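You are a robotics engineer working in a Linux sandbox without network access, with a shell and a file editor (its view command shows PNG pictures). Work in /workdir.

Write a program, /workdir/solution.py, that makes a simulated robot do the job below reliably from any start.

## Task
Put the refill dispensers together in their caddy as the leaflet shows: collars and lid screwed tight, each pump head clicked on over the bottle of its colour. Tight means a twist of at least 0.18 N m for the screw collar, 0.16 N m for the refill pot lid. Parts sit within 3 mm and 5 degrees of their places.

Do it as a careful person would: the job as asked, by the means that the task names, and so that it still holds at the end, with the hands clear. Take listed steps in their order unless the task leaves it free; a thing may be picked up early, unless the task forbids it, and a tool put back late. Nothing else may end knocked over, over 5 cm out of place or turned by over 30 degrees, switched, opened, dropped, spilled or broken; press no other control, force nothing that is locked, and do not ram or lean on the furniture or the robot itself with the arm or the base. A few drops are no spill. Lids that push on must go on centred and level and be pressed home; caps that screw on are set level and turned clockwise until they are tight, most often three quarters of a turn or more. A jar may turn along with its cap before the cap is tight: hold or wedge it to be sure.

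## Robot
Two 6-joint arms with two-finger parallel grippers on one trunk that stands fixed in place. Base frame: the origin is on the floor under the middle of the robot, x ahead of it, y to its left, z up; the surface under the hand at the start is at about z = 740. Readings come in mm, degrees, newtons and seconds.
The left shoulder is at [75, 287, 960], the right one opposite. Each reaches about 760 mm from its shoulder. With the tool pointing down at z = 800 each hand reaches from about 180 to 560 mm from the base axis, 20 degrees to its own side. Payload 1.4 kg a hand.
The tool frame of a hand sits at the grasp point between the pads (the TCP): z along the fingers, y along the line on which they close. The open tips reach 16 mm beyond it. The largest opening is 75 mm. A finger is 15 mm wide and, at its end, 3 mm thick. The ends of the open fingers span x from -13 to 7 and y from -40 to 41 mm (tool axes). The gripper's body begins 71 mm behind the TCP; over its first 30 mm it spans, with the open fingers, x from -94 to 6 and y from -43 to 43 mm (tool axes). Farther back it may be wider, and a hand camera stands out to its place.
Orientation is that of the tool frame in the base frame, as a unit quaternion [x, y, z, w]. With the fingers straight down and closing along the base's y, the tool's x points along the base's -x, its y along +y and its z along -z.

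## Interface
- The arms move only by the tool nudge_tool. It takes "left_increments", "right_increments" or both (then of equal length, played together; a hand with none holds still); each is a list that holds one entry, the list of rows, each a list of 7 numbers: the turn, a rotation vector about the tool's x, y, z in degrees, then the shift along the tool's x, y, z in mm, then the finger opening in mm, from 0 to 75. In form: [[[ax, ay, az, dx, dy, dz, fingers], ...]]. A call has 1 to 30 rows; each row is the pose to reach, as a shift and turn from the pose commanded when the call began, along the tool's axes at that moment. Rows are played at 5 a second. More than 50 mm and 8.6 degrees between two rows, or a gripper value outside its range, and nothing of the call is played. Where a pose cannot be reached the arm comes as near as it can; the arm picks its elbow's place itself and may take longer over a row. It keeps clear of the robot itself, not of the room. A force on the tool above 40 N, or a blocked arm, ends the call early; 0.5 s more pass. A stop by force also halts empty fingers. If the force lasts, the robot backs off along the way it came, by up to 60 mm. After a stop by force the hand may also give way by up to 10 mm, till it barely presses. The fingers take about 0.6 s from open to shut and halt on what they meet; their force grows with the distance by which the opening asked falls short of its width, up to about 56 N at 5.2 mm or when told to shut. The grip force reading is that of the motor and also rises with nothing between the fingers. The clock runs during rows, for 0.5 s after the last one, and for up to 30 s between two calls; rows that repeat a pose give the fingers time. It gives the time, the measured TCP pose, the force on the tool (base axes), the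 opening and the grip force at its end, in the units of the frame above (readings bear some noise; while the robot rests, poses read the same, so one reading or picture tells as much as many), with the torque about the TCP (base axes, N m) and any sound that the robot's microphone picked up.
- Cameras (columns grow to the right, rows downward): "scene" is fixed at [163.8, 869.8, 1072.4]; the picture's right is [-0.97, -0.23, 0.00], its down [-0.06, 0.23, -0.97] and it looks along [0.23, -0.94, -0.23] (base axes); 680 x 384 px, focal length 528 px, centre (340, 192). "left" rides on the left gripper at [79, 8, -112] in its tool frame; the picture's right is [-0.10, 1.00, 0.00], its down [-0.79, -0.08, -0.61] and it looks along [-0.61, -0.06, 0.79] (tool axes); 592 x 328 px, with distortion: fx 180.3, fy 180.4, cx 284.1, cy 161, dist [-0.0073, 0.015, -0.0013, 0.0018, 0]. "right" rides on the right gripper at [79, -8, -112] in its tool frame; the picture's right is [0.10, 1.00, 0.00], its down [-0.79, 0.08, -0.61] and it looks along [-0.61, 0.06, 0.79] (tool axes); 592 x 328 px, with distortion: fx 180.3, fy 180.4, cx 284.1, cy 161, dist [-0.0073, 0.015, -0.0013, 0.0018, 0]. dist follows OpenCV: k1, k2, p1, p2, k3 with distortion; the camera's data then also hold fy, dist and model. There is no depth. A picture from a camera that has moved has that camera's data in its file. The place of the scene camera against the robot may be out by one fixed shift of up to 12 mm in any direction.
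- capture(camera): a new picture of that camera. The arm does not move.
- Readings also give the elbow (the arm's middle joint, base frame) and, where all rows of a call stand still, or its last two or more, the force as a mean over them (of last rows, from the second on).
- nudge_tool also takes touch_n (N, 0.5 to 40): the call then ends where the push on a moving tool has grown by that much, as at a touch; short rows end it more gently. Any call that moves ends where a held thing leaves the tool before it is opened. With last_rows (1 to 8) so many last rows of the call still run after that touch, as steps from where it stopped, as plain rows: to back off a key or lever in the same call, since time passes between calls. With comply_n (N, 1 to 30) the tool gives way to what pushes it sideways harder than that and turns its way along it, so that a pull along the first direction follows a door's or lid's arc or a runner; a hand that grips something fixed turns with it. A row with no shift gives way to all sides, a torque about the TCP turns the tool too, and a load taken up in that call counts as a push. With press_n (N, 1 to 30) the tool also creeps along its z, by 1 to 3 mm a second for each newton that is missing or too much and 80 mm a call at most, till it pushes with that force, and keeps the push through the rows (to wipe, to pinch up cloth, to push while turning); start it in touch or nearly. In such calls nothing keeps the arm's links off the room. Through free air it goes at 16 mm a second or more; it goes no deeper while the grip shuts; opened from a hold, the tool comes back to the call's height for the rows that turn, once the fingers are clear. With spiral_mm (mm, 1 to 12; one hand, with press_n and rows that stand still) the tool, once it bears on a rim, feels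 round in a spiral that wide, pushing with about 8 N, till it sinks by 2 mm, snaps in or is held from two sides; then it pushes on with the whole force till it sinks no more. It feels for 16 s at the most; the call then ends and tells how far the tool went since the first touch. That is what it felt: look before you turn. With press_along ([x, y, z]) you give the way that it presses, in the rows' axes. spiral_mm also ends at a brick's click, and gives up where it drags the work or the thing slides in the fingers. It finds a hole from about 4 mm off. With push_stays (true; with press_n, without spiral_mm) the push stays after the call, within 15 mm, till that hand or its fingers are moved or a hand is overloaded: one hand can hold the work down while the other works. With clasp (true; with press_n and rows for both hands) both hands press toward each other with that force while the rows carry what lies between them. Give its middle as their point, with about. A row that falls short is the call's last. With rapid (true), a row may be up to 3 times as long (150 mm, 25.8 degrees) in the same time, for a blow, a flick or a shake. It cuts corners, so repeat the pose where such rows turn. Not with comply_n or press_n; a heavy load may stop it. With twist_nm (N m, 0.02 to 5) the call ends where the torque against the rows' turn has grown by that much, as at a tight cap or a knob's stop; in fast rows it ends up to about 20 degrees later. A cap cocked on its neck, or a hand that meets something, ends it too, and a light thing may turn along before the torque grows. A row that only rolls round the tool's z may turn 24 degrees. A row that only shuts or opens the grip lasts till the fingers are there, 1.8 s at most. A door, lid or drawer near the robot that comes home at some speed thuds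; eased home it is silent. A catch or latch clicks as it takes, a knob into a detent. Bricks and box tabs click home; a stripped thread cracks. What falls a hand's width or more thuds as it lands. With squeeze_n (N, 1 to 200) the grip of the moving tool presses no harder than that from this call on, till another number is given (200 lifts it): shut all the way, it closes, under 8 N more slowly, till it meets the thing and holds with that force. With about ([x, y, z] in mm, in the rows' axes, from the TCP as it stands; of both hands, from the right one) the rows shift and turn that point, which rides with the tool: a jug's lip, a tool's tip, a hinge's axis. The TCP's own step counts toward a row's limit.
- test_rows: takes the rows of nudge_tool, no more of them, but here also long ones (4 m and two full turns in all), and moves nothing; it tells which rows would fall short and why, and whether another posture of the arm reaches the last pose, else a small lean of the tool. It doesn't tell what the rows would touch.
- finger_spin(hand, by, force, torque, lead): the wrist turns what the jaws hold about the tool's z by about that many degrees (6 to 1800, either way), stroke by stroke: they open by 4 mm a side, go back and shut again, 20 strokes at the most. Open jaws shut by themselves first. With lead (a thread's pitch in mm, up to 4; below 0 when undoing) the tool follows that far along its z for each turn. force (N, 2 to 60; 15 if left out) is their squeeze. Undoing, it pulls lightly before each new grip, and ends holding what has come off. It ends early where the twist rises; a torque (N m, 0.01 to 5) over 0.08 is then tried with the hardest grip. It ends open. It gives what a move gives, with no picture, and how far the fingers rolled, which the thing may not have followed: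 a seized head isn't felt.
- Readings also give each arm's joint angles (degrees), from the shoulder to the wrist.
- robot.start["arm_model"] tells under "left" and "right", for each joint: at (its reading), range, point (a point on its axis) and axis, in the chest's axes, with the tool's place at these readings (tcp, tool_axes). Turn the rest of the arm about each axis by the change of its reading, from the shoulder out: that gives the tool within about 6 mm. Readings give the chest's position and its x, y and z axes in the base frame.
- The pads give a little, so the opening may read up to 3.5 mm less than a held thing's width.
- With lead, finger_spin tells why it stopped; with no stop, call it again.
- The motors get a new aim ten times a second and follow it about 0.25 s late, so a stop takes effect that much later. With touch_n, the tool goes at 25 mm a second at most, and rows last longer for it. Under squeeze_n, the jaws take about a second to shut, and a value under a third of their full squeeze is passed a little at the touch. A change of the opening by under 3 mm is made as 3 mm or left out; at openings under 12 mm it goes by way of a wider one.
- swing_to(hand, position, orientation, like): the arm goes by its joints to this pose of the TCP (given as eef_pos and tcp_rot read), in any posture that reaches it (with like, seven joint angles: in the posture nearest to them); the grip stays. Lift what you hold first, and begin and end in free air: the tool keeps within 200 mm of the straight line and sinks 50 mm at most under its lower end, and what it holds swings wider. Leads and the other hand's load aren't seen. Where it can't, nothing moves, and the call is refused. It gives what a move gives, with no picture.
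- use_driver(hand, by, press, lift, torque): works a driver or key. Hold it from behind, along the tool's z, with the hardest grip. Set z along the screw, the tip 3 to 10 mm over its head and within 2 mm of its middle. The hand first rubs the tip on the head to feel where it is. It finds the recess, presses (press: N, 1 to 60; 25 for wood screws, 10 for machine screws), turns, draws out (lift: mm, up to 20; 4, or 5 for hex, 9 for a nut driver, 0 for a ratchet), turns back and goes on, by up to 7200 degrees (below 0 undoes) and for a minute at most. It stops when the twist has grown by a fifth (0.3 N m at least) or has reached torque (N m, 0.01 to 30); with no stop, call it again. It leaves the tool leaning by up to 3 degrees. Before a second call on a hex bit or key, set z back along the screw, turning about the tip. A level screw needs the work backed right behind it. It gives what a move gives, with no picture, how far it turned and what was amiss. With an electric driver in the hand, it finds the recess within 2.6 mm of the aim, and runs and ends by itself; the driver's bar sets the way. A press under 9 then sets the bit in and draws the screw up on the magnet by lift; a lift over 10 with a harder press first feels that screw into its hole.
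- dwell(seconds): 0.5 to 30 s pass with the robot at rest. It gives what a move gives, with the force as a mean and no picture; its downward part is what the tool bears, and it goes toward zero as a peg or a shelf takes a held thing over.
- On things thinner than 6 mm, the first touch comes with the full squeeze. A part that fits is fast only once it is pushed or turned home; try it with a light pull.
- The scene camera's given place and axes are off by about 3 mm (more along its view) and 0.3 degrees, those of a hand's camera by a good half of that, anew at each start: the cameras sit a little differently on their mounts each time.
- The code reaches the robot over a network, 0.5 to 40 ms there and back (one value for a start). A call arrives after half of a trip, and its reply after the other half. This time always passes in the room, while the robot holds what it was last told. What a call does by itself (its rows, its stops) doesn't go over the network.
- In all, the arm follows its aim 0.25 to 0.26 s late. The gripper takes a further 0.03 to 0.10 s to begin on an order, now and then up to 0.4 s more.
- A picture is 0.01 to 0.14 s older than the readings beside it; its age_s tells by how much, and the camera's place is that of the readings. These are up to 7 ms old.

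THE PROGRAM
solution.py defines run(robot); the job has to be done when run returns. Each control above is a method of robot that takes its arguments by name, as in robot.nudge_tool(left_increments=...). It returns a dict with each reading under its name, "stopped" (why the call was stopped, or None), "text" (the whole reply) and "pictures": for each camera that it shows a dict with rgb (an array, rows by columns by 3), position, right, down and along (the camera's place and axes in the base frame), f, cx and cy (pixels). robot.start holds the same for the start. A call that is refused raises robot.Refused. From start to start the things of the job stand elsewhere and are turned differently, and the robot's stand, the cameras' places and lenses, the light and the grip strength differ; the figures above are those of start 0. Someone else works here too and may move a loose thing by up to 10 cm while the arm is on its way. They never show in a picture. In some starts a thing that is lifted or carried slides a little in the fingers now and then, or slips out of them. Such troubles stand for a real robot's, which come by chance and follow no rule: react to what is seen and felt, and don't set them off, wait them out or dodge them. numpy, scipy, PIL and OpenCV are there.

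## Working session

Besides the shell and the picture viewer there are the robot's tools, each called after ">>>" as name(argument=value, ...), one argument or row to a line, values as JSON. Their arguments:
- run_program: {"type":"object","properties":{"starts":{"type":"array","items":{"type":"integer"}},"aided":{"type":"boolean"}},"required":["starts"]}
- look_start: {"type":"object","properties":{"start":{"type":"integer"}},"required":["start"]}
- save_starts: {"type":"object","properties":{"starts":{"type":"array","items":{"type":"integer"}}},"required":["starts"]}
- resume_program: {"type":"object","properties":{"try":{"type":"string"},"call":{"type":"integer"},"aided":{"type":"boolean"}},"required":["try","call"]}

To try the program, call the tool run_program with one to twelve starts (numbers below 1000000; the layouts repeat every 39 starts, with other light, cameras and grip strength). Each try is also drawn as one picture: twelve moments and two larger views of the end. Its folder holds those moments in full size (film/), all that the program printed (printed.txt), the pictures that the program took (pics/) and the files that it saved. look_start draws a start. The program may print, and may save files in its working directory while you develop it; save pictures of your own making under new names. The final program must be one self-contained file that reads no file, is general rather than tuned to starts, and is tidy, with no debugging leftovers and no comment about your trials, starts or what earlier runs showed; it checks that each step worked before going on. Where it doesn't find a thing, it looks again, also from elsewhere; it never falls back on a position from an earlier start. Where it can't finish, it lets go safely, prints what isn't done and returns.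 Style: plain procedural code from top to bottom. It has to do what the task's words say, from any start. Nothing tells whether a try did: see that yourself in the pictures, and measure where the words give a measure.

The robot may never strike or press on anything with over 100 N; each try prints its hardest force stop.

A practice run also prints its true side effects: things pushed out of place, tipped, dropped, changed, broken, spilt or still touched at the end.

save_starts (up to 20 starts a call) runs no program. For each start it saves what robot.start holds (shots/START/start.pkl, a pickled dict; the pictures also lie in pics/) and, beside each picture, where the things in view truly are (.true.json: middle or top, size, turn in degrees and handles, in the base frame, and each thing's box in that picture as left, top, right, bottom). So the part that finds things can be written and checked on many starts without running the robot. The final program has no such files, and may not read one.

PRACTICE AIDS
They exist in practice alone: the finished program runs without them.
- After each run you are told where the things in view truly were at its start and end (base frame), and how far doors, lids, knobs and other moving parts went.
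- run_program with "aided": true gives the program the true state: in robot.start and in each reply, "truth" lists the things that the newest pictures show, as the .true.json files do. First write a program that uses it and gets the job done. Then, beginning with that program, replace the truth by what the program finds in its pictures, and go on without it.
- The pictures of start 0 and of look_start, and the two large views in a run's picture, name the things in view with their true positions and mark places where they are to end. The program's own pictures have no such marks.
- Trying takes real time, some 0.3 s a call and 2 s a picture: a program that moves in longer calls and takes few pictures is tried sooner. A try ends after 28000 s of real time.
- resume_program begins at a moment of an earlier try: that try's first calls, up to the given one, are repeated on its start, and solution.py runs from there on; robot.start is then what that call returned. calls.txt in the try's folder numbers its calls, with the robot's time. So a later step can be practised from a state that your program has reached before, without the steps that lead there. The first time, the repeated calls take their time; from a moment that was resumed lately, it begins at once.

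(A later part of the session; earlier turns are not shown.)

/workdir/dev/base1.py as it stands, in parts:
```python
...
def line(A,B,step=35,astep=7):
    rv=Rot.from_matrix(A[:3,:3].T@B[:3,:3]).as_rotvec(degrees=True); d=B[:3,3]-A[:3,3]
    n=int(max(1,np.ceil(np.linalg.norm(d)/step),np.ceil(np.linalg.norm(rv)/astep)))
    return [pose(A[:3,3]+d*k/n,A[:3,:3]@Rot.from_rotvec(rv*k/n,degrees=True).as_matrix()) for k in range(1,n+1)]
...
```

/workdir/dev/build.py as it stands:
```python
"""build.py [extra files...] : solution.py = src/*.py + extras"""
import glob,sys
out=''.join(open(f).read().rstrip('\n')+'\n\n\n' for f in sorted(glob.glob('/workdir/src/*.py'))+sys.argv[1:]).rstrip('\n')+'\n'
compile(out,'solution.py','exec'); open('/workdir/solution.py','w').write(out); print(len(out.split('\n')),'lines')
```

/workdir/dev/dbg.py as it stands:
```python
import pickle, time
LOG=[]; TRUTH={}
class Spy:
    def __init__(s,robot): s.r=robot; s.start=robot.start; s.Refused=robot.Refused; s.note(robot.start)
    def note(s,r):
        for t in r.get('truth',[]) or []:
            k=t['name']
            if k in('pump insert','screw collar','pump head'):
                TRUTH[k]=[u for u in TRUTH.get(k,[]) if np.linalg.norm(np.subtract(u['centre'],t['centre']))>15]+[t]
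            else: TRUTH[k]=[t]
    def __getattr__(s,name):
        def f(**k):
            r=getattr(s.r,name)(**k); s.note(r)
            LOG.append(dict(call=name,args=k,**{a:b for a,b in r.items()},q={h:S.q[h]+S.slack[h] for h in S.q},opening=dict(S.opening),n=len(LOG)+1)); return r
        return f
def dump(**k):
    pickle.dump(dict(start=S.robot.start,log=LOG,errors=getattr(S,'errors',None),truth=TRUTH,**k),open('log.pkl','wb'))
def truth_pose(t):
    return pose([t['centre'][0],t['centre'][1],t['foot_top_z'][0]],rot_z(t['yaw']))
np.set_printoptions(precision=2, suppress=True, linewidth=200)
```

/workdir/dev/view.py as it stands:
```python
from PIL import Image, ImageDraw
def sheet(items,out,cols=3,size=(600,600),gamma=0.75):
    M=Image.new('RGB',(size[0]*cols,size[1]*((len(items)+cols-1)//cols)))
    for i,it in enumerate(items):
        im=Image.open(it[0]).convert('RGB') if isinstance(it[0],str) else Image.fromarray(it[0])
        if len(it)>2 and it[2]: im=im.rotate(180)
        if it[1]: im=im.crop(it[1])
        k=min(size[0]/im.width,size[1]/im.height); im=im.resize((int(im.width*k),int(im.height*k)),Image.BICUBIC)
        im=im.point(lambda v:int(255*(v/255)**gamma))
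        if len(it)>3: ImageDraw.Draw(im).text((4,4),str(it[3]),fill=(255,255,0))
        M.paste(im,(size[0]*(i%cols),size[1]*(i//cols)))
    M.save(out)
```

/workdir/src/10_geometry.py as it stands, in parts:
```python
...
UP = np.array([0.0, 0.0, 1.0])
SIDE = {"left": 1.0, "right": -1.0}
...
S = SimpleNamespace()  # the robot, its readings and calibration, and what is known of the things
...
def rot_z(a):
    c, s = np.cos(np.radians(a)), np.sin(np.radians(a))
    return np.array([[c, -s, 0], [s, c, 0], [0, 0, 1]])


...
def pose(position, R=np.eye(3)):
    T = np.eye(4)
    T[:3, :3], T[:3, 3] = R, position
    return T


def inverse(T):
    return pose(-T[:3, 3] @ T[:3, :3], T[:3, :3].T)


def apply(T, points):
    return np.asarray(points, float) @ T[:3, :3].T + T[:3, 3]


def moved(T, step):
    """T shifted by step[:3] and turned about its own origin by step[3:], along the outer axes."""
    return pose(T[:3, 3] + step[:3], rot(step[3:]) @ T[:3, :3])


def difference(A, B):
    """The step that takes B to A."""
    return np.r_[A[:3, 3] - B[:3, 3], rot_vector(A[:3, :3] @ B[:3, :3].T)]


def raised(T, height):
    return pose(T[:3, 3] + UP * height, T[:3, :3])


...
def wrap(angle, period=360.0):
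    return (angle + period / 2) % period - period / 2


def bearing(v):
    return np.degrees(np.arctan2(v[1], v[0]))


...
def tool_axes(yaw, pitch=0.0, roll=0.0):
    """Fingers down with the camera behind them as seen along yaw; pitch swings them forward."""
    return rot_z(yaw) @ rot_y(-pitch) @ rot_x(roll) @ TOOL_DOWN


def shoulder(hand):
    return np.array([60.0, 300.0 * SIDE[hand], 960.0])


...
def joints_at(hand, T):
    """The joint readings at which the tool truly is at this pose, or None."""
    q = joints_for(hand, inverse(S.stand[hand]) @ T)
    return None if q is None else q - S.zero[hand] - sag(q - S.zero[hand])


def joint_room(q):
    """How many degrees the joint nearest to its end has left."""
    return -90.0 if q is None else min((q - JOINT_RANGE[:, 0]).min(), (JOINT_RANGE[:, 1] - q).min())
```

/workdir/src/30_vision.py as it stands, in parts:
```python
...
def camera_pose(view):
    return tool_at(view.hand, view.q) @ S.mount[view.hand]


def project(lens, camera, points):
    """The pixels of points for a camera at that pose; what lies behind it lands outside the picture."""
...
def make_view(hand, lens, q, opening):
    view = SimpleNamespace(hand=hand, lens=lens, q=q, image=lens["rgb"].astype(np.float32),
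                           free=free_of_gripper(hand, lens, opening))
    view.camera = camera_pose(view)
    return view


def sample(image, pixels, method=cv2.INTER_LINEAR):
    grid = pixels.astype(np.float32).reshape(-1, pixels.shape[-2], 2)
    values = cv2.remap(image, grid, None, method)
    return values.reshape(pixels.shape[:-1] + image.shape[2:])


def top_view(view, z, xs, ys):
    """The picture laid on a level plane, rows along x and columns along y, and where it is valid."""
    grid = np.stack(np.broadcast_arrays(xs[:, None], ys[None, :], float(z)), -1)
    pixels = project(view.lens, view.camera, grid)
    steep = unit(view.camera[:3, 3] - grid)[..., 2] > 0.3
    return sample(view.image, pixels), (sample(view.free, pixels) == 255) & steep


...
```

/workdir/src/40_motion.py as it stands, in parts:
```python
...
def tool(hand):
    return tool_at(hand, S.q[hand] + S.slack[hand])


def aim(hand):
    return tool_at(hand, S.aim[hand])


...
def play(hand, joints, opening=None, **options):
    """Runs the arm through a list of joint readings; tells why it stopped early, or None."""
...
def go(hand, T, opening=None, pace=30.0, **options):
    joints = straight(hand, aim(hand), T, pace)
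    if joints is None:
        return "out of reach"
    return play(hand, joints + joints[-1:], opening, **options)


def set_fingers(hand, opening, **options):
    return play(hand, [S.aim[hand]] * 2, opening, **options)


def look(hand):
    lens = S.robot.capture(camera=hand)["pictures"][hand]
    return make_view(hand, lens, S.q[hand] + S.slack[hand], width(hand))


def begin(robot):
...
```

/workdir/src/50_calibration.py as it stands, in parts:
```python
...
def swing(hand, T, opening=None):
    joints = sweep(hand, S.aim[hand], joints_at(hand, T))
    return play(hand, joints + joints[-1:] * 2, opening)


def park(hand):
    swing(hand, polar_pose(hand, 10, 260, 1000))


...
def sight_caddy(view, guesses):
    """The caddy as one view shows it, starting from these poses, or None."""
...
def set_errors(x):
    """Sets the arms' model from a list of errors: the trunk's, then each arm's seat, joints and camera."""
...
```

>>> run_program(
  starts=[5,1,23],
  aided=true,
)

```text
start 5: the program ran to its end; ended at 86 s after 49 calls; force stops 0; side effects: none; picture: runs/007_start5/film.png
truly, at the start (base frame, mm): bottle caddy middle [443.0, 62.0, 755.0], turned -95.0 degrees; cleanser dispenser middle [460.0, 285.0, 795.0], turned -90.0 degrees; pump insert middle [480.0, -135.0, 812.0], turned -90.0 degrees; toner dispenser middle [460.0, 415.0, 795.0], turned -90.0 degrees; pump insert middle [480.0, -205.0, 812.0], turned -90.0 degrees; lotion dispenser middle [571.0, 306.0, 787.0], turned 39.0 degrees; pump insert middle [480.0, -275.0, 812.0], turned -90.0 degrees; refill pot middle [389.0, 383.0, 776.0], turned 100.0 degrees; screw collar middle [410.0, -135.0, 756.0], turned -90.0 degrees; pump head middle [375.0, -203.0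, 757.0], turned 147.0 degrees; screw collar middle [435.0, -201.0, 756.0], turned -96.0 degrees; pump head middle [347.0, -275.0, 757.0], turned -90.0 degrees; screw collar middle [423.0, -284.0, 756.0], turned 42.0 degrees; pump head middle [303.0, -174.0, 749.0], turned 61.0 degrees; refill pot lid middle [541.0, 226.0, 748.0], turned -99.0 degrees; bottle board middle [415.0, 350.0, 745.0], turned -90.0 degrees
truly, at the end (base frame, mm): bottle caddy middle [443.0, 62.0, 755.0], turned -95.0 degrees; cleanser dispenser middle [460.0, 285.0, 795.0], turned -90.0 degrees; pump insert middle [480.0, -135.0, 812.0], turned -90.0 degrees; toner dispenser middle [460.0, 415.0, 795.0], turned -90.0 degrees; pump insert middle [480.0, -205.0, 812.0], turned -90.0 degrees; lotion dispenser middle [571.0, 306.0, 787.0], turned 39.0 degrees; pump insert middle [480.0, -275.0, 812.0], turned -90.0 degrees; refill pot middle [389.0, 383.0, 776.0], turned 100.0 degrees; screw collar middle [410.0, -135.0, 756.0], turned -90.0 degrees; pump head middle [375.0, -203.0, 757.0], turned 147.0 degrees; screw collar middle [435.0, -201.0, 756.0], turned -96.0 degrees; pump head middle [347.0, -275.0, 757.0], turned -90.0 degrees; screw collar middle [423.0, -284.0, 756.0], turned 42.0 degrees; pump head middle [303.0, -174.0, 749.0], turned 61.0 degrees; refill pot lid middle [541.0, 226.0, 748.0], turned -99.0 degrees; bottle board middle [415.0, 350.0, 745.0], turned -90.0 degrees
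[('r', 157, np.float64(0.97)), ('r', 168, np.float64(0.96)), ('r', 159, np.float64(0.96)), ('l', 168, np.float64(0.94)), ('l', 168, np.float64(0.94)), ('l', 115, np.float64(0.97)), ('l', 116, np.float64(0.92)), ('l', 101, np.float64(0.97))]
left 6 [(164, np.float64(0.97)), (144, np.float64(0.98)), (152, np.float64(0.96)), (168, np.float64(0.95)), (168, np.float64(0.96)), (159, np.float64(0.96))]
right 6 [(140, np.float64(0.95)), (168, np.float64(0.96)), (168, np.float64(0.96)), (166, np.float64(0.95)), (143, np.float64(0.98)), (148, np.float64(0.95))]
[0.56 0.63 0.89 0.82 0.64 0.57 1.61 0.38 0.34 0.38 0.44 2.03 0.96 0.64 6.2  0.7  1.58 1.04 1.21 0.56]
[437.46  53.21 740.  ] 84.24602223103514 [443.0, 62.0, 755.0] -95.0 8.362718111

start 1: the program ran to its end; ended at 86 s after 49 calls; force stops 0; side effects: none; picture: runs/007_start1/film.png
truly, at the start (base frame, mm): bottle caddy middle [431.0, 27.0, 755.0], turned -43.0 degrees; cleanser dispenser middle [597.0, 172.0, 787.0], turned -46.0 degrees; pump insert middle [522.0, -178.0, 812.0], turned -91.0 degrees; toner dispenser middle [503.0, 345.0, 795.0], turned -12.0 degrees; pump insert middle [521.0, -248.0, 812.0], turned -91.0 degrees; lotion dispenser middle [627.0, 336.0, 787.0], turned 25.0 degrees; pump insert middle [521.0, -318.0, 812.0], turned -91.0 degrees; refill pot middle [511.0, 270.0, 776.0], turned 66.0 degrees; screw collar middle [470.0, -167.0, 756.0], turned -64.0 degrees; pump head middle [444.0, -244.0, 757.0], turned -36.0 degrees; screw collar middle [620.0, -348.0, 748.0], turned 56.0 degrees; pump head middle [380.0, -299.0, 757.0], turned -101.0 degrees; screw collar middle [608.0, -213.0, 748.0], turned -77.0 degrees; pump head middle [409.0, -153.0, 757.0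], turned -100.0 degrees; refill pot lid middle [431.0, 300.0, 756.0], turned -47.0 degrees; bottle board middle [465.0, 300.0, 745.0], turned -90.0 degrees
truly, at the end (base frame, mm): bottle caddy middle [431.0, 27.0, 755.0], turned -43.0 degrees; cleanser dispenser middle [597.0, 172.0, 787.0], turned -46.0 degrees; pump insert middle [522.0, -178.0, 812.0], turned -91.0 degrees; toner dispenser middle [503.0, 345.0, 795.0], turned -12.0 degrees; pump insert middle [521.0, -248.0, 812.0], turned -91.0 degrees; lotion dispenser middle [627.0, 336.0, 787.0], turned 25.0 degrees; pump insert middle [521.0, -318.0, 812.0], turned -91.0 degrees; refill pot middle [511.0, 270.0, 776.0], turned 66.0 degrees; screw collar middle [470.0, -167.0, 756.0], turned -64.0 degrees; pump head middle [444.0, -244.0, 757.0], turned -36.0 degrees; screw collar middle [620.0, -348.0, 748.0], turned 56.0 degrees; pump head middle [380.0, -299.0, 757.0], turned -101.0 degrees; screw collar middle [608.0, -213.0, 748.0], turned -77.0 degrees; pump head middle [409.0, -153.0, 757.0], turned -100.0 degrees; refill pot lid middle [431.0, 300.0, 756.0], turned -47.0 degrees; pump board middle [456.0, -247.0, 789.0], turned -91.0 degrees
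[('l', 168, np.float64(0.99)), ('l', 168, np.float64(0.99)), ('l', 158, np.float64(0.99)), ('l', 146, np.float64(1.0)), ('r', 145, np.float64(0.88)), ('r', 136, np.float64(0.9)), ('r', 138, np.float64(0.87)), ('r', 130, np.float64(0.84))]
left 6 [(146, np.float64(0.99)), (164, np.float64(0.99)), (150, np.float64(0.99)), (160, np.float64(0.98)), (148, np.float64(0.94)), (167, np.float64(0.98))]
right 6 [(168, np.float64(0.97)), (133, np.float64(0.98)), (168, np.float64(0.94)), (168, np.float64(0.88)), (168, np.float64(0.92)), (140, np.float64(0.98))]
[0.71 0.89 0.65 1.05 0.86 1.06 0.72 0.95 0.74 0.83 0.44 1.97 0.83 0.41 0.73 0.76 0.57 1.2  0.43 0.82]
[428.25  20.22 740.  ] 136.29143399487805 [431.0, 27.0, 755.0] -43.0 8.334840172

start 23: the program ran to its end; ended at 87 s after 49 calls; force stops 0; side effects: none; picture: runs/007_start23/film.png
truly, at the start (base frame, mm): bottle caddy middle [476.0, 42.0, 755.0], turned 23.0 degrees; cleanser dispenser middle [501.0, 290.0, 795.0], turned 23.0 degrees; pump insert middle [530.0, -135.0, 812.0], turned -90.0 degrees; toner dispenser middle [512.0, 429.0, 795.0], turned -90.0 degrees; pump insert middle [530.0, -205.0, 812.0], turned -90.0 degrees; lotion dispenser middle [576.0, 220.0, 787.0], turned -137.0 degrees; pump insert middle [530.0, -275.0, 812.0], turned -90.0 degrees; refill pot middle [408.0, 349.0, 776.0], turned 118.0 degrees; screw collar middle [484.0, -139.0, 756.0], turned -49.0 degrees; pump head middle [396.0, -205.0, 757.0], turned -90.0 degrees; screw collar middle [460.0, -205.0, 756.0], turned -90.0 degrees; pump head middle [628.0, -289.0, 749.0], turned 82.0 degrees; screw collar middle [467.0, -300.0, 756.0], turned -127.0 degrees; pump head middle [396.0, -135.0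, 757.0], turned -90.0 degrees; refill pot lid middle [589.0, 388.0, 748.0], turned 49.0 degrees; pump board middle [465.0, -205.0, 789.0], turned -90.0 degrees
truly, at the end (base frame, mm): bottle caddy middle [476.0, 42.0, 755.0], turned 23.0 degrees; cleanser dispenser middle [501.0, 290.0, 795.0], turned 23.0 degrees; pump insert middle [530.0, -135.0, 812.0], turned -90.0 degrees; toner dispenser middle [512.0, 429.0, 795.0], turned -90.0 degrees; pump insert middle [530.0, -205.0, 812.0], turned -90.0 degrees; lotion dispenser middle [576.0, 220.0, 787.0], turned -137.0 degrees; pump insert middle [530.0, -275.0, 812.0], turned -90.0 degrees; refill pot middle [408.0, 349.0, 776.0], turned 118.0 degrees; screw collar middle [484.0, -139.0, 756.0], turned -49.0 degrees; pump head middle [396.0, -205.0, 757.0], turned -90.0 degrees; screw collar middle [460.0, -205.0, 756.0], turned -90.0 degrees; pump head middle [628.0, -289.0, 749.0], turned 82.0 degrees; screw collar middle [467.0, -300.0, 756.0], turned -127.0 degrees; pump head middle [396.0, -135.0, 757.0], turned -90.0 degrees; refill pot lid middle [589.0, 388.0, 748.0], turned 49.0 degrees; bottle board middle [467.0, 365.0, 745.0], turned -90.0 degrees
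[('l', 150, np.float64(0.98)), ('r', 162, np.float64(0.97)), ('r', 145, np.float64(0.96)), ('r', 141, np.float64(0.94)), ('l', 136, np.float64(0.94)), ('r', 131, np.float64(0.95)), ('l', 99, np.float64(0.94)), ('l', 101, np.float64(0.88)), ('l', 93, np.float64(0.94))]
left 6 [(160, np.float64(0.99)), (159, np.float64(0.98)), (168, np.float64(0.91)), (168, np.float64(0.91)), (154, np.float64(0.99)), (144, np.float64(0.98))]
right 6 [(166, np.float64(0.99)), (154, np.float64(1.0)), (150, np.float64(0.97)), (165, np.float64(0.95)), (165, np.float64(0.96)), (168, np.float64(0.98))]
[1.01 0.66 0.64 1.41 1.01 0.72 0.75 1.24 0.99 0.51 0.79 0.75 1.31 1.02 0.35 0.7  0.66 0.83 0.84 0.46 0.44]
[478.89  50.12 740.  ] 24.538939171110265 [476.0, 42.0, 755.0] 23.0 8.454329208
```

```bash
cd /workdir
ls runs/007_start1/pics | head -30; python3 - <<'E'
import sys,glob; sys.path.insert(0,'dev')
from view import *
f=sorted(glob.glob('runs/007_start1/pics/*.png')); f=[x for x in f if '000_' not in x][:10]
sheet([(x,None,True,x[-12:]) for x in f],'tmp/a.png',3,(592,328),.8)
E
```

```text
000_left.json
000_left.png
000_right.json
000_right.png
000_scene.json
000_scene.png
003_left.json
003_left.png
006_left.json
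006_left.png
008_left.json
008_left.png
010_left.json
010_left.png
013_left.json
013_left.png
016_right.json
016_right.png
019_right.json
019_right.png
021_right.json
021_right.png
023_right.json
023_right.png
026_right.json
026_right.png
030_left.json
030_left.png
032_left.json
032_left.png
```

View /workdir/tmp/a.png

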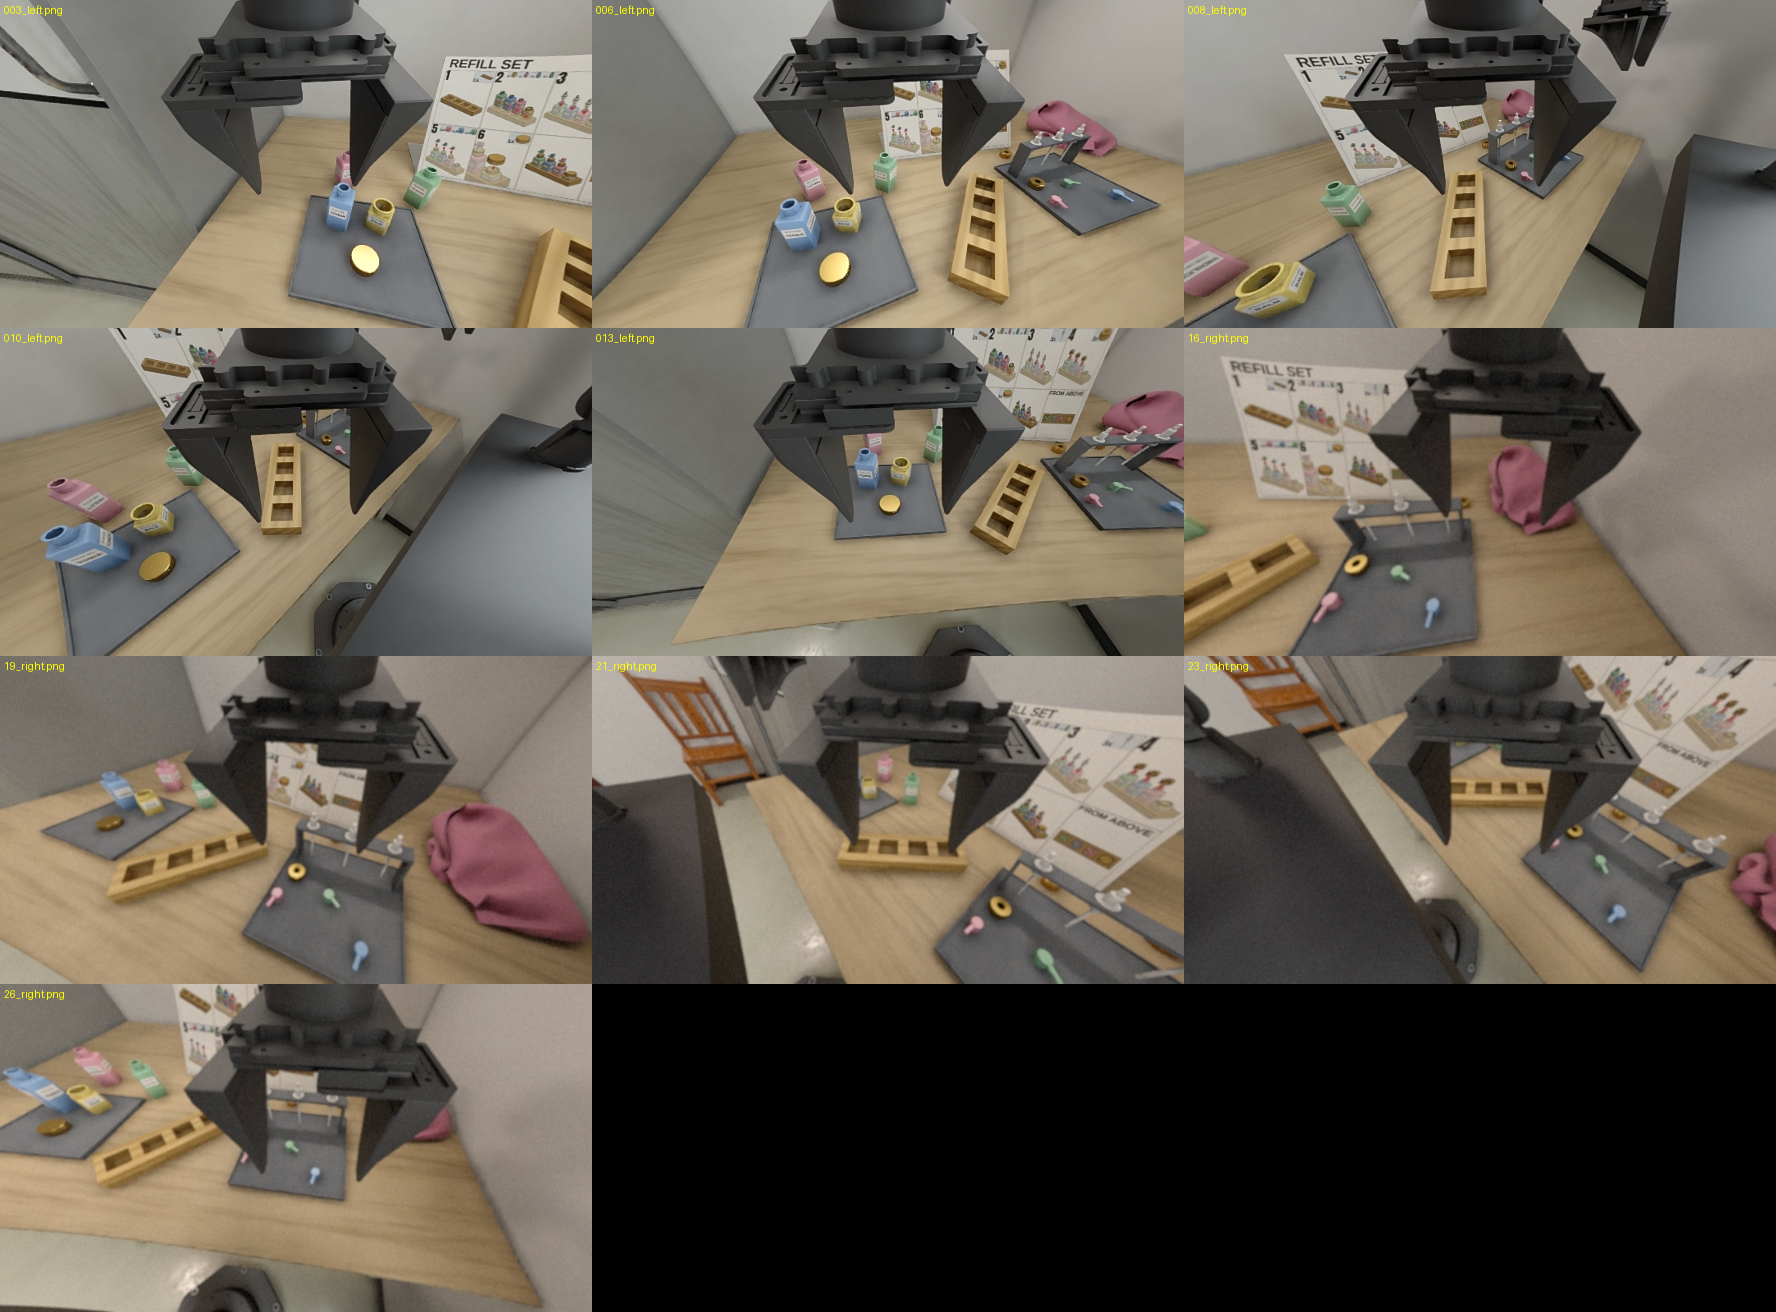

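```bash
cd /workdir; export OMP_NUM_THREADS=1 OPENBLAS_NUM_THREADS=1; cat >> dev/lab.py <<'E'
def load(run,align=True):
    D=pickle.load(open(f'/workdir/runs/{run}/log.pkl','rb'))
    S.zero={};S.stand={};S.mount={}; set_errors(D['errors']); V=[]; w=dict(left=75,right=75)
    for l in D['log']:
        if l['call']=='capture':
            h=l['args']['camera']
            if h=='scene': continue
            v=make_view(h,l['pictures'][h],l['q'][h],w[h]); v.n=l['n']; v.truth=l.get('truth'); V.append(v)
        elif 'left_width' in l: w={h:l[h+'_width'] for h in SIDE}
    if align and D['truth']:
        t=D['truth']['bottle caddy'][0]; T=pose([*t['centre'][:2],740],rot_z(t['yaw']))
        fs=[s for s in (sight_caddy(v,[T]) for v in V[:22:3]) if s and np.linalg.norm(s.T[:3,3]-T[:3,3])<25]
        d=np.median([difference(s.T,T) for s in fs],0); d[2:5]=0; A=T@inverse(moved(T,d)); D['align']=A
        for h in SIDE: S.stand[h]=A@S.stand[h]
        for v in V: v.camera=camera_pose(v)
    return D,V
def mosaic(V,z=740,step=1.5):
    xs,ys=np.arange(100,800,step),np.arange(-650,650,step); acc=0;W=0
    for v in V:
        im,ok=top_view(v,z,xs,ys); g=np.stack(np.broadcast_arrays(xs[:,None],ys[None,:],float(z)),-1)-v.camera[:3,3]
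        w=ok*(abs(g[...,2])/np.linalg.norm(g,axis=2))**12; acc=acc+im*w[...,None]; W=W+w
    im=(acc/(W[...,None]+1e-12)).astype(np.uint8)[::-1,::-1].copy()
    for x in range(100,800,100): cv2.line(im,(0,int((xs[-1]-x)/step)),(len(ys),int((xs[-1]-x)/step)),(0,255,255),1)
    for y in range(-600,650,100): cv2.line(im,(int((ys[-1]-y)/step),0),(int((ys[-1]-y)/step),len(xs)),(0,255,255) if y else (255,0,0),1)
    return im
E
cat > tmp/a.py <<'E'
exec(open('dev/lab.py').read())
out=[]
for n in (5,1,23):
    D,V=load(f'007_start{n}'); out.append((mosaic(V),None,False,n)); print(D['align'][:3,3],D['errors'])
sheet(out,'tmp/a.png',2,(867,467),.9)
E
python3 tmp/a.py
```

```text
[6.1  3.33 0.  ] [  0.13   0.05  -4.2    0.02  -0.92   0.    -0.7   -0.31   1.11  -0.02  -0.1   -0.     1.33   1.12  -0.85   1.12  -0.09  -2.98   1.26  -0.37   0.66   0.03   0.04   0.03   0.69   0.31  -2.16  -0.36
  -0.06  -0.    -1.28   1.6   -1.57   4.99   0.02  -3.91  -3.22   1.75   5.43   0.    -0.27  -0.08 -20.74 -12.62   2.65]
[3.06 1.29 0.  ] [  0.02   0.05   0.23  -0.04  -1.06   0.01  -0.28   1.53   0.25  -0.01  -0.16  -0.     0.27   1.55  -0.44  -0.01  -1.85   0.32   1.21  -0.47   1.03  -0.04  -0.01   0.03   0.28  -1.53  -0.19  -0.06
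   0.01  -0.    -0.78   1.     0.02   2.09   0.41  -0.94  -0.45   1.2    1.06  -0.11  -0.07  -0.06  -3.76 -12.94  -0.48]
[-4.15  4.91  0.  ] [-0.08 -0.08  2.62 -0.2  -1.14 -0.01  0.52 -1.69 -1.11 -0.08 -0.24  0.   -0.47  1.78 -0.01  0.57  2.51 -0.33 -1.54  0.32  2.77  0.1  -0.03 -0.02 -0.51  1.68  1.77  0.35  0.1   0.    1.48  1.6  -0.13
 -2.53  1.46 -3.87  0.09 -0.57  0.15 -0.01 -0.05  0.02 12.73 20.92  0.62]
```

View /workdir/tmp/a.png

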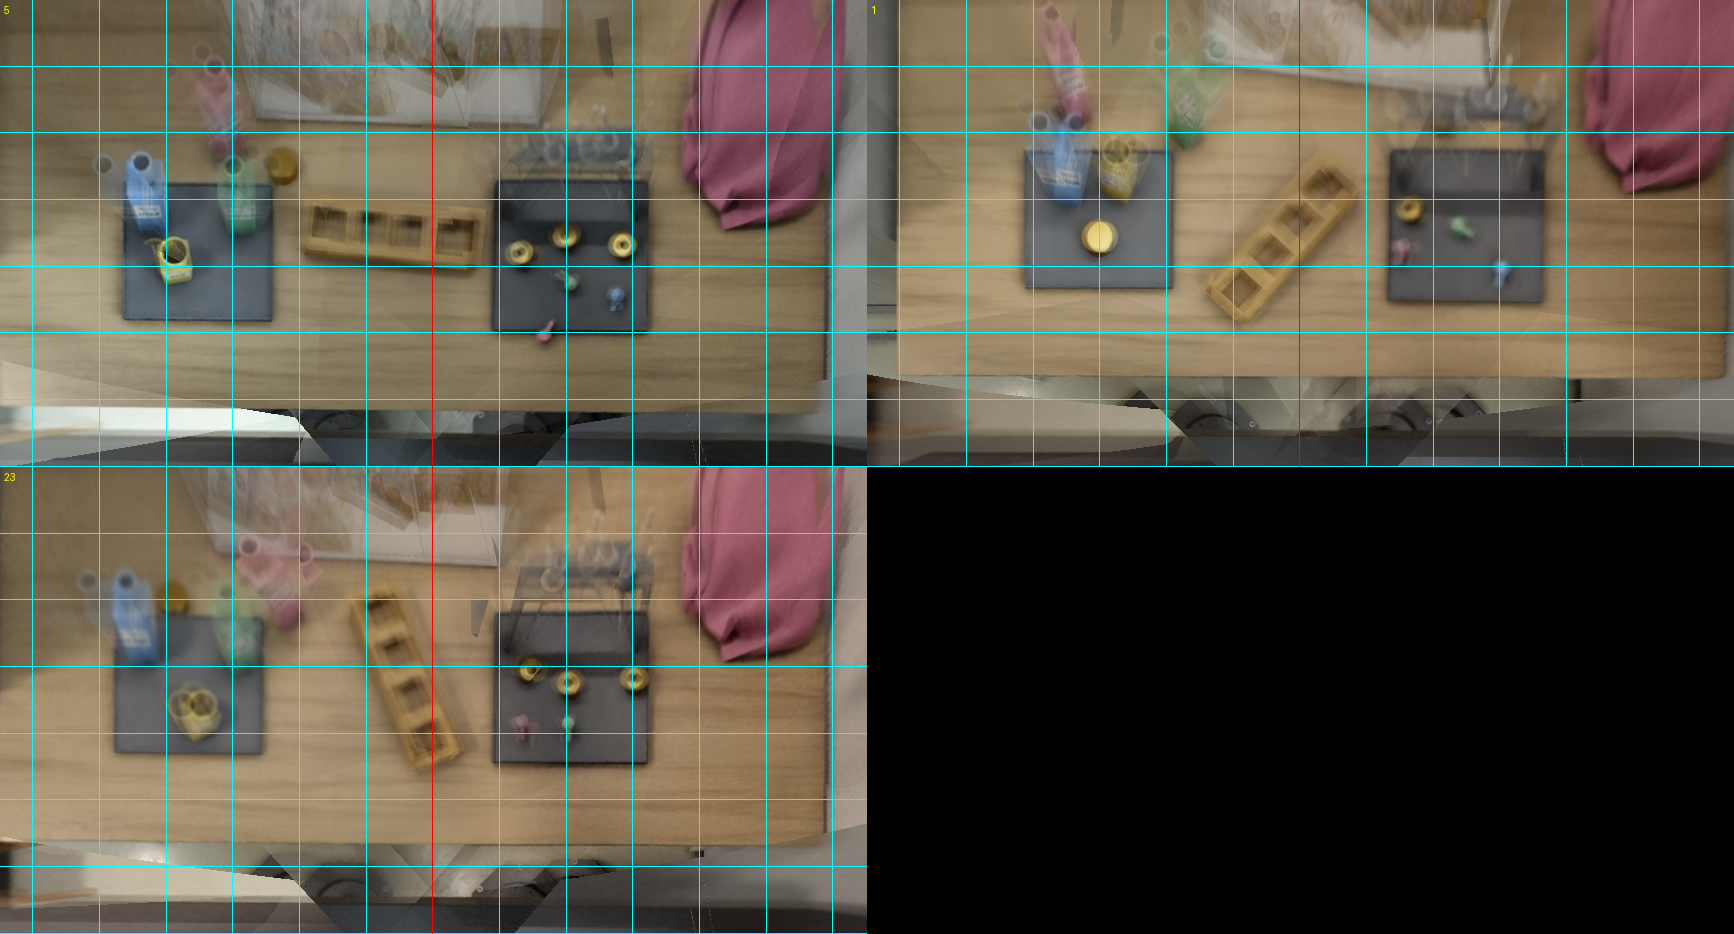

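```bash
cd /workdir; export OMP_NUM_THREADS=1 OPENBLAS_NUM_THREADS=1
cat >> src/40_motion.py <<'E'
def settle(hand, T, tolerance=0.7, point=None, tries=6):
    """Corrects the aim till a point that rides with the tool lies where pose T puts it."""
    point = np.zeros(3) if point is None else point
    goal = joints_at(hand, T)
    for _ in range(tries):
        miss = np.linalg.norm(apply(tool(hand), point) - apply(T, point))
        if miss < tolerance and np.abs(difference(T, tool(hand))[3:]).max() < 1.0:
            break
        q = S.aim[hand] + 0.7 * (goal - S.q[hand] - S.slack[hand])
        q = goal + np.clip(q - goal, -1.2, 1.2)
        play(hand, [(q + S.aim[hand]) / 2, q, q])
    return np.linalg.norm(apply(tool(hand), point) - apply(T, point))


def shift(hand, vector, pace=30.0, **options):
    """Moves the aim, and with it the tool, by a vector."""
    T = aim(hand)
    return go(hand, pose(T[:3, 3] + vector, T[:3, :3]), pace=pace, **options)


E
cat > tmp/cal.py <<'E'
exec(open('dev/lab.py').read())
o='CAL={\n'
for n in sys.argv[1:]:
    D,V=load(n); o+=f"{int(n.split('start')[1])}:({np.round(D['errors'],3).tolist()},{np.round(D['align'],5).tolist()}),\n"
o+='''}
def use_cal(n):
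    set_errors(np.array(CAL[n][0])); S.errors=np.array(CAL[n][0])
    for h in SIDE: S.stand[h]=np.array(CAL[n][1])@S.stand[h]
def say(tag,h):
    r=S.reading; T=tool(h); print(tag,len(LOG),'tcp',T[:3,3],'lag',difference(T,aim(h)),'F',r[h+'_wrist_force'],'M',r[h+'_ft_torque'],'w',r[h+'_width'],r[h+'_gripper_force'],r['stopped'] or '',[x for x in r['text'].split('\\n') if not x.startswith(('time','left','right','chest'))])
def tr(n,near=None):
    L=TRUTH[n]
    return L[0] if near is None else min(L,key=lambda t:np.linalg.norm(np.subtract(t['centre'][:2],near[:2])))
def show(n,near=None):
    t=tr(n,near); print('   ',{k:v for k,v in t.items() if k not in('box','size')})
def best_grip(h,p,yaws,pitches,rolls=(0,),room=3,up=40):
    for pi in pitches:
        c=[(min(joint_room(joints_at(h,pose(p+UP*u,tool_axes(y,pi,ro)))) for u in(0,up)),-abs(wrap(y-bearing(p-shoulder(h)))),y,ro) for y in yaws for ro in rolls]
        c=[a for a in c if a[0]>room]
        if c: a=max(c,key=lambda a:a[1]); return a[2],pi,a[3]
def travel(h,T,z=None):
    swing(h,T)
'''
open('dev/cal.py','w').write(o)
E
python3 tmp/cal.py 007_start5 007_start1 007_start23
cat > dev/x1.py <<'E'
def run(robot):
    begin(Spy(robot)); use_cal(5)
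    try:
        park('right'); h='left'
        C=pose([443,62,740],rot_z(-95))
        G=C@pose([0,0,16],tool_axes(90,15))@pose([0,0,0]); G[:3,3]+=C[:3,:3]@[0,-4,0]
        swing(h,raised(G,110),36); go(h,raised(G,35)); print(settle(h,raised(G,35))); look(h)
        go(h,G,pace=10); print(settle(h,G,1)); say('down',h); look(h)
        set_fingers(h,0,squeeze_n=40); say('shut',h)
        held=inverse(tool(h))@C
        shift(h,UP*15,pace=8); say('lift',h); look(h); show('bottle caddy')
        D=pose([335,62,740],rot_z(-50))
        print(go(h,raised(D,15)@inverse(held),pace=15)); say('over',h); look(h); show('bottle caddy')
        go(h,raised(D,-3)@inverse(held),pace=8); say('set',h)
        set_fingers(h,34); shift(h,UP*90); look(h); show('bottle caddy')
        # green bottle
        B=pose([460,285,748],rot_z(-90)); G=pose([457,285,748+66],tool_axes(0,20))
        swing(h,raised(G,110),62); go(h,raised(G,60)); print(settle(h,raised(G,60))); look(h)
        go(h,G,pace=10); print(settle(h,G,1)); look(h); set_fingers(h,0,squeeze_n=25); say('shut',h); look(h); show('cleanser dispenser')
        shift(h,UP*100); say('lift',h); look(h); show('cleanser dispenser')
    finally: dump()
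E
python3 dev/build.py dev/dbg.py dev/cal.py dev/x1.py
```

```text
702 lines
```

>>> run_program(
  starts=[5],
  aided=true,
)

```text
start 5: the program ran to its end; ended at 55 s after 43 calls; force stops 0; side effects: rd green bottle is still touched; picture: runs/008_start5/film.png
truly, at the start (base frame, mm): bottle caddy middle [443.0, 62.0, 755.0], turned -95.0 degrees; cleanser dispenser middle [460.0, 285.0, 795.0], turned -90.0 degrees; pump insert middle [480.0, -135.0, 812.0], turned -90.0 degrees; toner dispenser middle [460.0, 415.0, 795.0], turned -90.0 degrees; pump insert middle [480.0, -205.0, 812.0], turned -90.0 degrees; lotion dispenser middle [571.0, 306.0, 787.0], turned 39.0 degrees; pump insert middle [480.0, -275.0, 812.0], turned -90.0 degrees; refill pot middle [389.0, 383.0, 776.0], turned 100.0 degrees; screw collar middle [410.0, -135.0, 756.0], turned -90.0 degrees; pump head middle [375.0, -203.0, 757.0], turned 147.0 degrees; screw collar middle [435.0, -201.0, 756.0], turned -96.0 degrees; pump head middle [347.0, -275.0, 757.0], turned -90.0 degrees; screw collar middle [423.0, -284.0, 756.0], turned 42.0 degrees; pump head middle [303.0, -174.0, 749.0], turned 61.0 degrees; refill pot lid middle [541.0, 226.0, 748.0], turned -99.0 degrees; bottle board middle [415.0, 350.0, 745.0], turned -90.0 degrees
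truly, at the end (base frame, mm): bottle caddy middle [333.0, 63.0, 755.0], turned -49.0 degrees; cleanser dispenser middle [458.0, 284.0, 888.0], turned -90.0 degrees; pump insert middle [480.0, -135.0, 812.0], turned -90.0 degrees; toner dispenser middle [460.0, 415.0, 795.0], turned -90.0 degrees; pump insert middle [480.0, -205.0, 812.0], turned -90.0 degrees; lotion dispenser middle [571.0, 306.0, 787.0], turned 39.0 degrees; pump insert middle [480.0, -275.0, 812.0], turned -90.0 degrees; refill pot middle [389.0, 383.0, 776.0], turned 100.0 degrees; screw collar middle [410.0, -135.0, 756.0], turned -90.0 degrees; pump head middle [375.0, -203.0, 757.0], turned 147.0 degrees; screw collar middle [435.0, -201.0, 756.0], turned -96.0 degrees; pump head middle [347.0, -275.0, 757.0], turned -90.0 degrees; screw collar middle [423.0, -284.0, 756.0], turned 42.0 degrees; pump head middle [303.0, -174.0, 749.0], turned 61.0 degrees; refill pot lid middle [541.0, 226.0, 748.0], turned -99.0 degrees; bottle board middle [415.0, 350.0, 745.0], turned -90.0 degrees
0.5514642370918672
9.08424758387945
down 17 tcp [440.19  61.92 765.  ] lag [ 4.15 -1.53 19.9  -0.2  -1.19  0.03] F [-1.0, 0.8, 8.5] M [0.19, 0.09, 0.09] w 36.1 0.4  []
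shut 19 tcp [440.9   61.88 764.91] lag [ 4.86 -1.57 19.81 -0.14 -1.18 -0.14] F [-4.8, 2.4, 8.7] M [0.03, -0.32, 0.04] w 20.7 36.4  []
lift 20 tcp [441.11  61.76 765.97] lag [ 5.08 -1.7   5.87 -0.16 -1.22 -0.14] F [-1.1, -0.2, 1.3] M [0.1, -0.14, 0.01] w 20.7 37.0  []
    {'name': 'bottle caddy', 'centre': [444.0, 62.0, 755.0], 'yaw': -95.0, 'tilt': 0, 'foot_top_z': [740.0, 770.0]}
None
over 22 tcp [329.76  65.43 771.48] lag [-3.83  5.   -8.43  0.9   1.25  0.11] F [-0.3, 1.4, -2.6] M [-0.02, 0.01, -0.02] w 20.7 36.6  []
    {'name': 'bottle caddy', 'centre': [331.0, 66.0, 760.0], 'yaw': -50.0, 'tilt': 2, 'foot_top_z': [741.0, 779.0]}
set 24 tcp [331.62  62.99 765.86] lag [-1.98  2.56  3.95  0.24  0.53  0.29] F [-2.1, 1.3, 1.5] M [-0.26, -0.28, -0.04] w 20.7 36.6  []
    {'name': 'bottle caddy', 'centre': [333.0, 63.0, 755.0], 'yaw': -49.0, 'tilt': 0, 'foot_top_z': [740.0, 770.0]}
1.1390262482659312
0.6258301479908633
shut 40 tcp [456.14 285.52 812.66] lag [ 0.03  0.8   0.72  0.06 -0.15  0.05] F [1.0, 0.1, 0.1] M [-0.05, 0.01, 0.02] w 39.6 22.4  []
    {'name': 'cleanser dispenser', 'centre': [460.0, 284.0, 795.0], 'yaw': -90.0, 'tilt': 1, 'foot_top_z': [748.0, 842.0]}
lift 42 tcp [454.58 285.52 906.35] lag [-1.51  0.8  -5.58  0.1   0.6   0.04] F [0.7, -0.4, -1.9] M [0.01, -0.04, 0.0] w 39.6 22.5  []
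    {'name': 'cleanser dispenser', 'centre': [458.0, 284.0, 888.0], 'yaw': -90.0, 'tilt': 1, 'foot_top_z': [841.0, 936.0]}
```

```bash
cd /workdir; cat > dev/sh.py <<'E'
"""sh.py run [first [last]] [cols] [crop]: contact sheet of a run's hand pictures"""
import sys,glob; sys.path.insert(0,'/workdir/dev')
from view import *
run=sys.argv[1]; a=int(sys.argv[2]) if len(sys.argv)>2 else 1; b=int(sys.argv[3]) if len(sys.argv)>3 else 9999
cols=int(sys.argv[4]) if len(sys.argv)>4 else 3; crop=eval(sys.argv[5]) if len(sys.argv)>5 else (158,70,458,328); k=float(sys.argv[6]) if len(sys.argv)>6 else 1.6
import pickle
L=pickle.load(open(f'/workdir/runs/{run}/log.pkl','rb'))['log']
it=[(l['pictures'][l['args']['camera']]['rgb'],crop,True,l['n']) for l in L if l['call']=='capture' and a<=l['n']<=b]
sheet(it,'/workdir/tmp/a.png',cols,(int((crop[2]-crop[0])*k),int((crop[3]-crop[1])*k)),.8); print([i[3] for i in it])
E
python3 dev/sh.py 008_start5
```

```text
[10, 18, 21, 23, 27, 36, 39, 41, 43]
```

View /workdir/tmp/a.png

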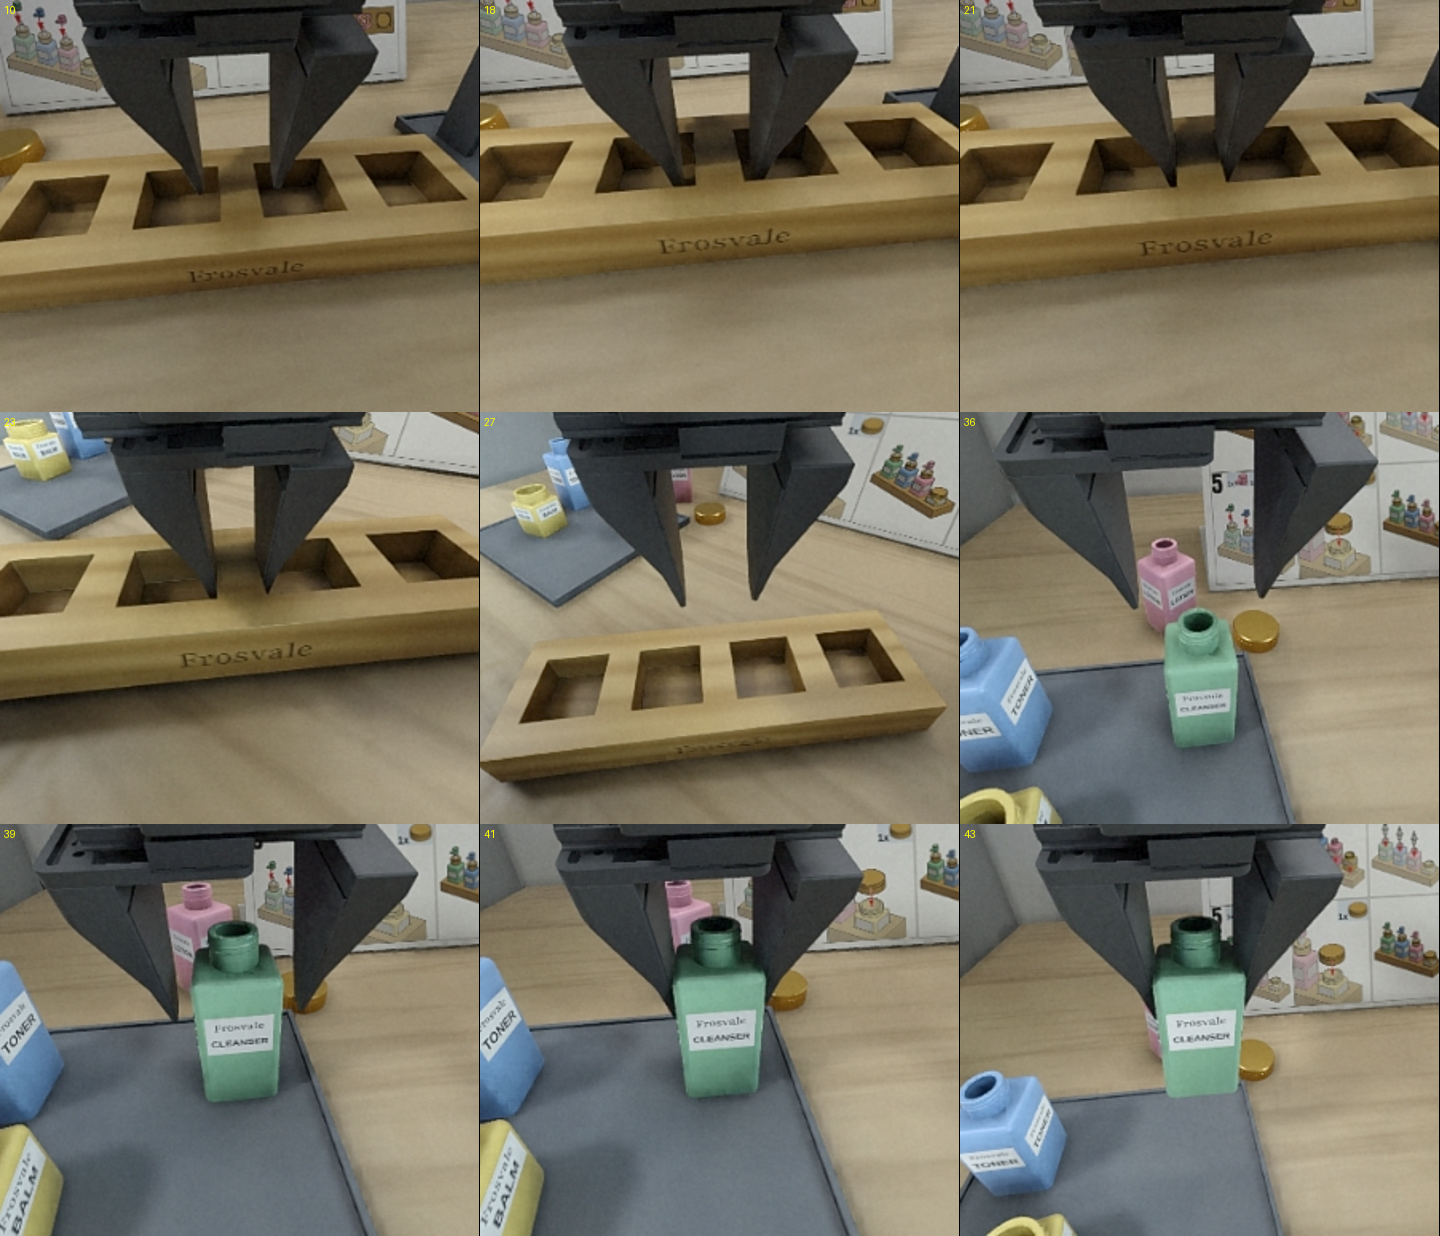

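```bash
cd /workdir; export OMP_NUM_THREADS=1 OPENBLAS_NUM_THREADS=1; cat >> dev/lab.py <<'E'
def load2(run,n):
    ns={}; exec(open('/workdir/dev/cal.py').read().split('def use_cal')[0],ns)
    D=pickle.load(open(f'/workdir/runs/{run}/log.pkl','rb'))
    S.zero={};S.stand={};S.mount={}; set_errors(np.array(ns['CAL'][n][0])); V={}; w={h:D['start'][h+'_width'] for h in SIDE}
    for h in SIDE: S.stand[h]=np.array(ns['CAL'][n][1])@S.stand[h]
    for l in D['log']:
        if l['call']=='capture':
            h=l['args']['camera']
            if h=='scene': continue
            v=make_view(h,l['pictures'][h],l['q'][h],w[h]); v.n=l['n']; v.truth=l.get('truth'); v.w=w[h]; V[v.n]=v
        elif 'left_width' in l: w={h:l[h+'_width'] for h in SIDE}
    return D,V
def rectify(v,O,ex,ey,us,vs,k=6,grid=10):
    u=np.arange(us[0],us[1],1/k); w=np.arange(vs[1],vs[0],-1/k)
    P=np.array(O,float)+u[None,:,None]*np.array(ex)+w[:,None,None]*np.array(ey)
    im=sample(v.lens['rgb'],project(v.lens,v.camera,P),cv2.INTER_CUBIC).copy()
    for a in range(-300,300,grid):
        for b in range(-300,300,grid):
            if us[0]<a<us[1] and vs[0]<b<vs[1]: cv2.circle(im,(int((a-us[0])*k),int((vs[1]-b)*k)),2 if a and b else 3,(255,0,0),-1)
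    return im
E
cat > tmp/a.py <<'E'
exec(open('dev/lab.py').read())
D,V=load2('008_start5',5)
o=[]
for n in (36,39,41):
    o.append((rectify(V[n],[440,285,748],[0,-1,0],UP,(-32,32),(-8,104),5),None,False,n))
    o.append((rectify(V[n],[460,285,748+94],[0,-1,0],[1,0,0],(-32,32),(-56,56),5),None,False,n))
cad=SimpleNamespace(kind='caddy'); f=sight_caddy(V[27],[pose([333,63,740],rot_z(-49))]); T=f.T; print(T[:3,3],f.match)
o2=[(rectify(V[27],apply(T,[-31,20.55,30]),T[:3,0],T[:3,2],(-32,32),(-40,10),5),None,False,'back wall')]
f=sight_caddy(V[10],[pose([443,62,740],rot_z(-95))]); T=f.T; print(T[:3,3],f.match)
o2+=[(rectify(V[10],apply(T,[-31,20.55,30]),T[:3,0],T[:3,2],(-32,32),(-40,10),5),None,False,'back wall')]
o2+=[(rectify(V[10],apply(T,[0,-38,0]),T[:3,0],T[:3,2],(-42,42),(-10,40),5),None,False,'logo')]
sheet(o+o2,'tmp/a.png',6,(320,560),.8)
E
python3 tmp/a.py
```

```text
[332.45  63.66 740.17] 0.9595506383152286
[442.95  61.58 740.33] 0.9899084758220948
```

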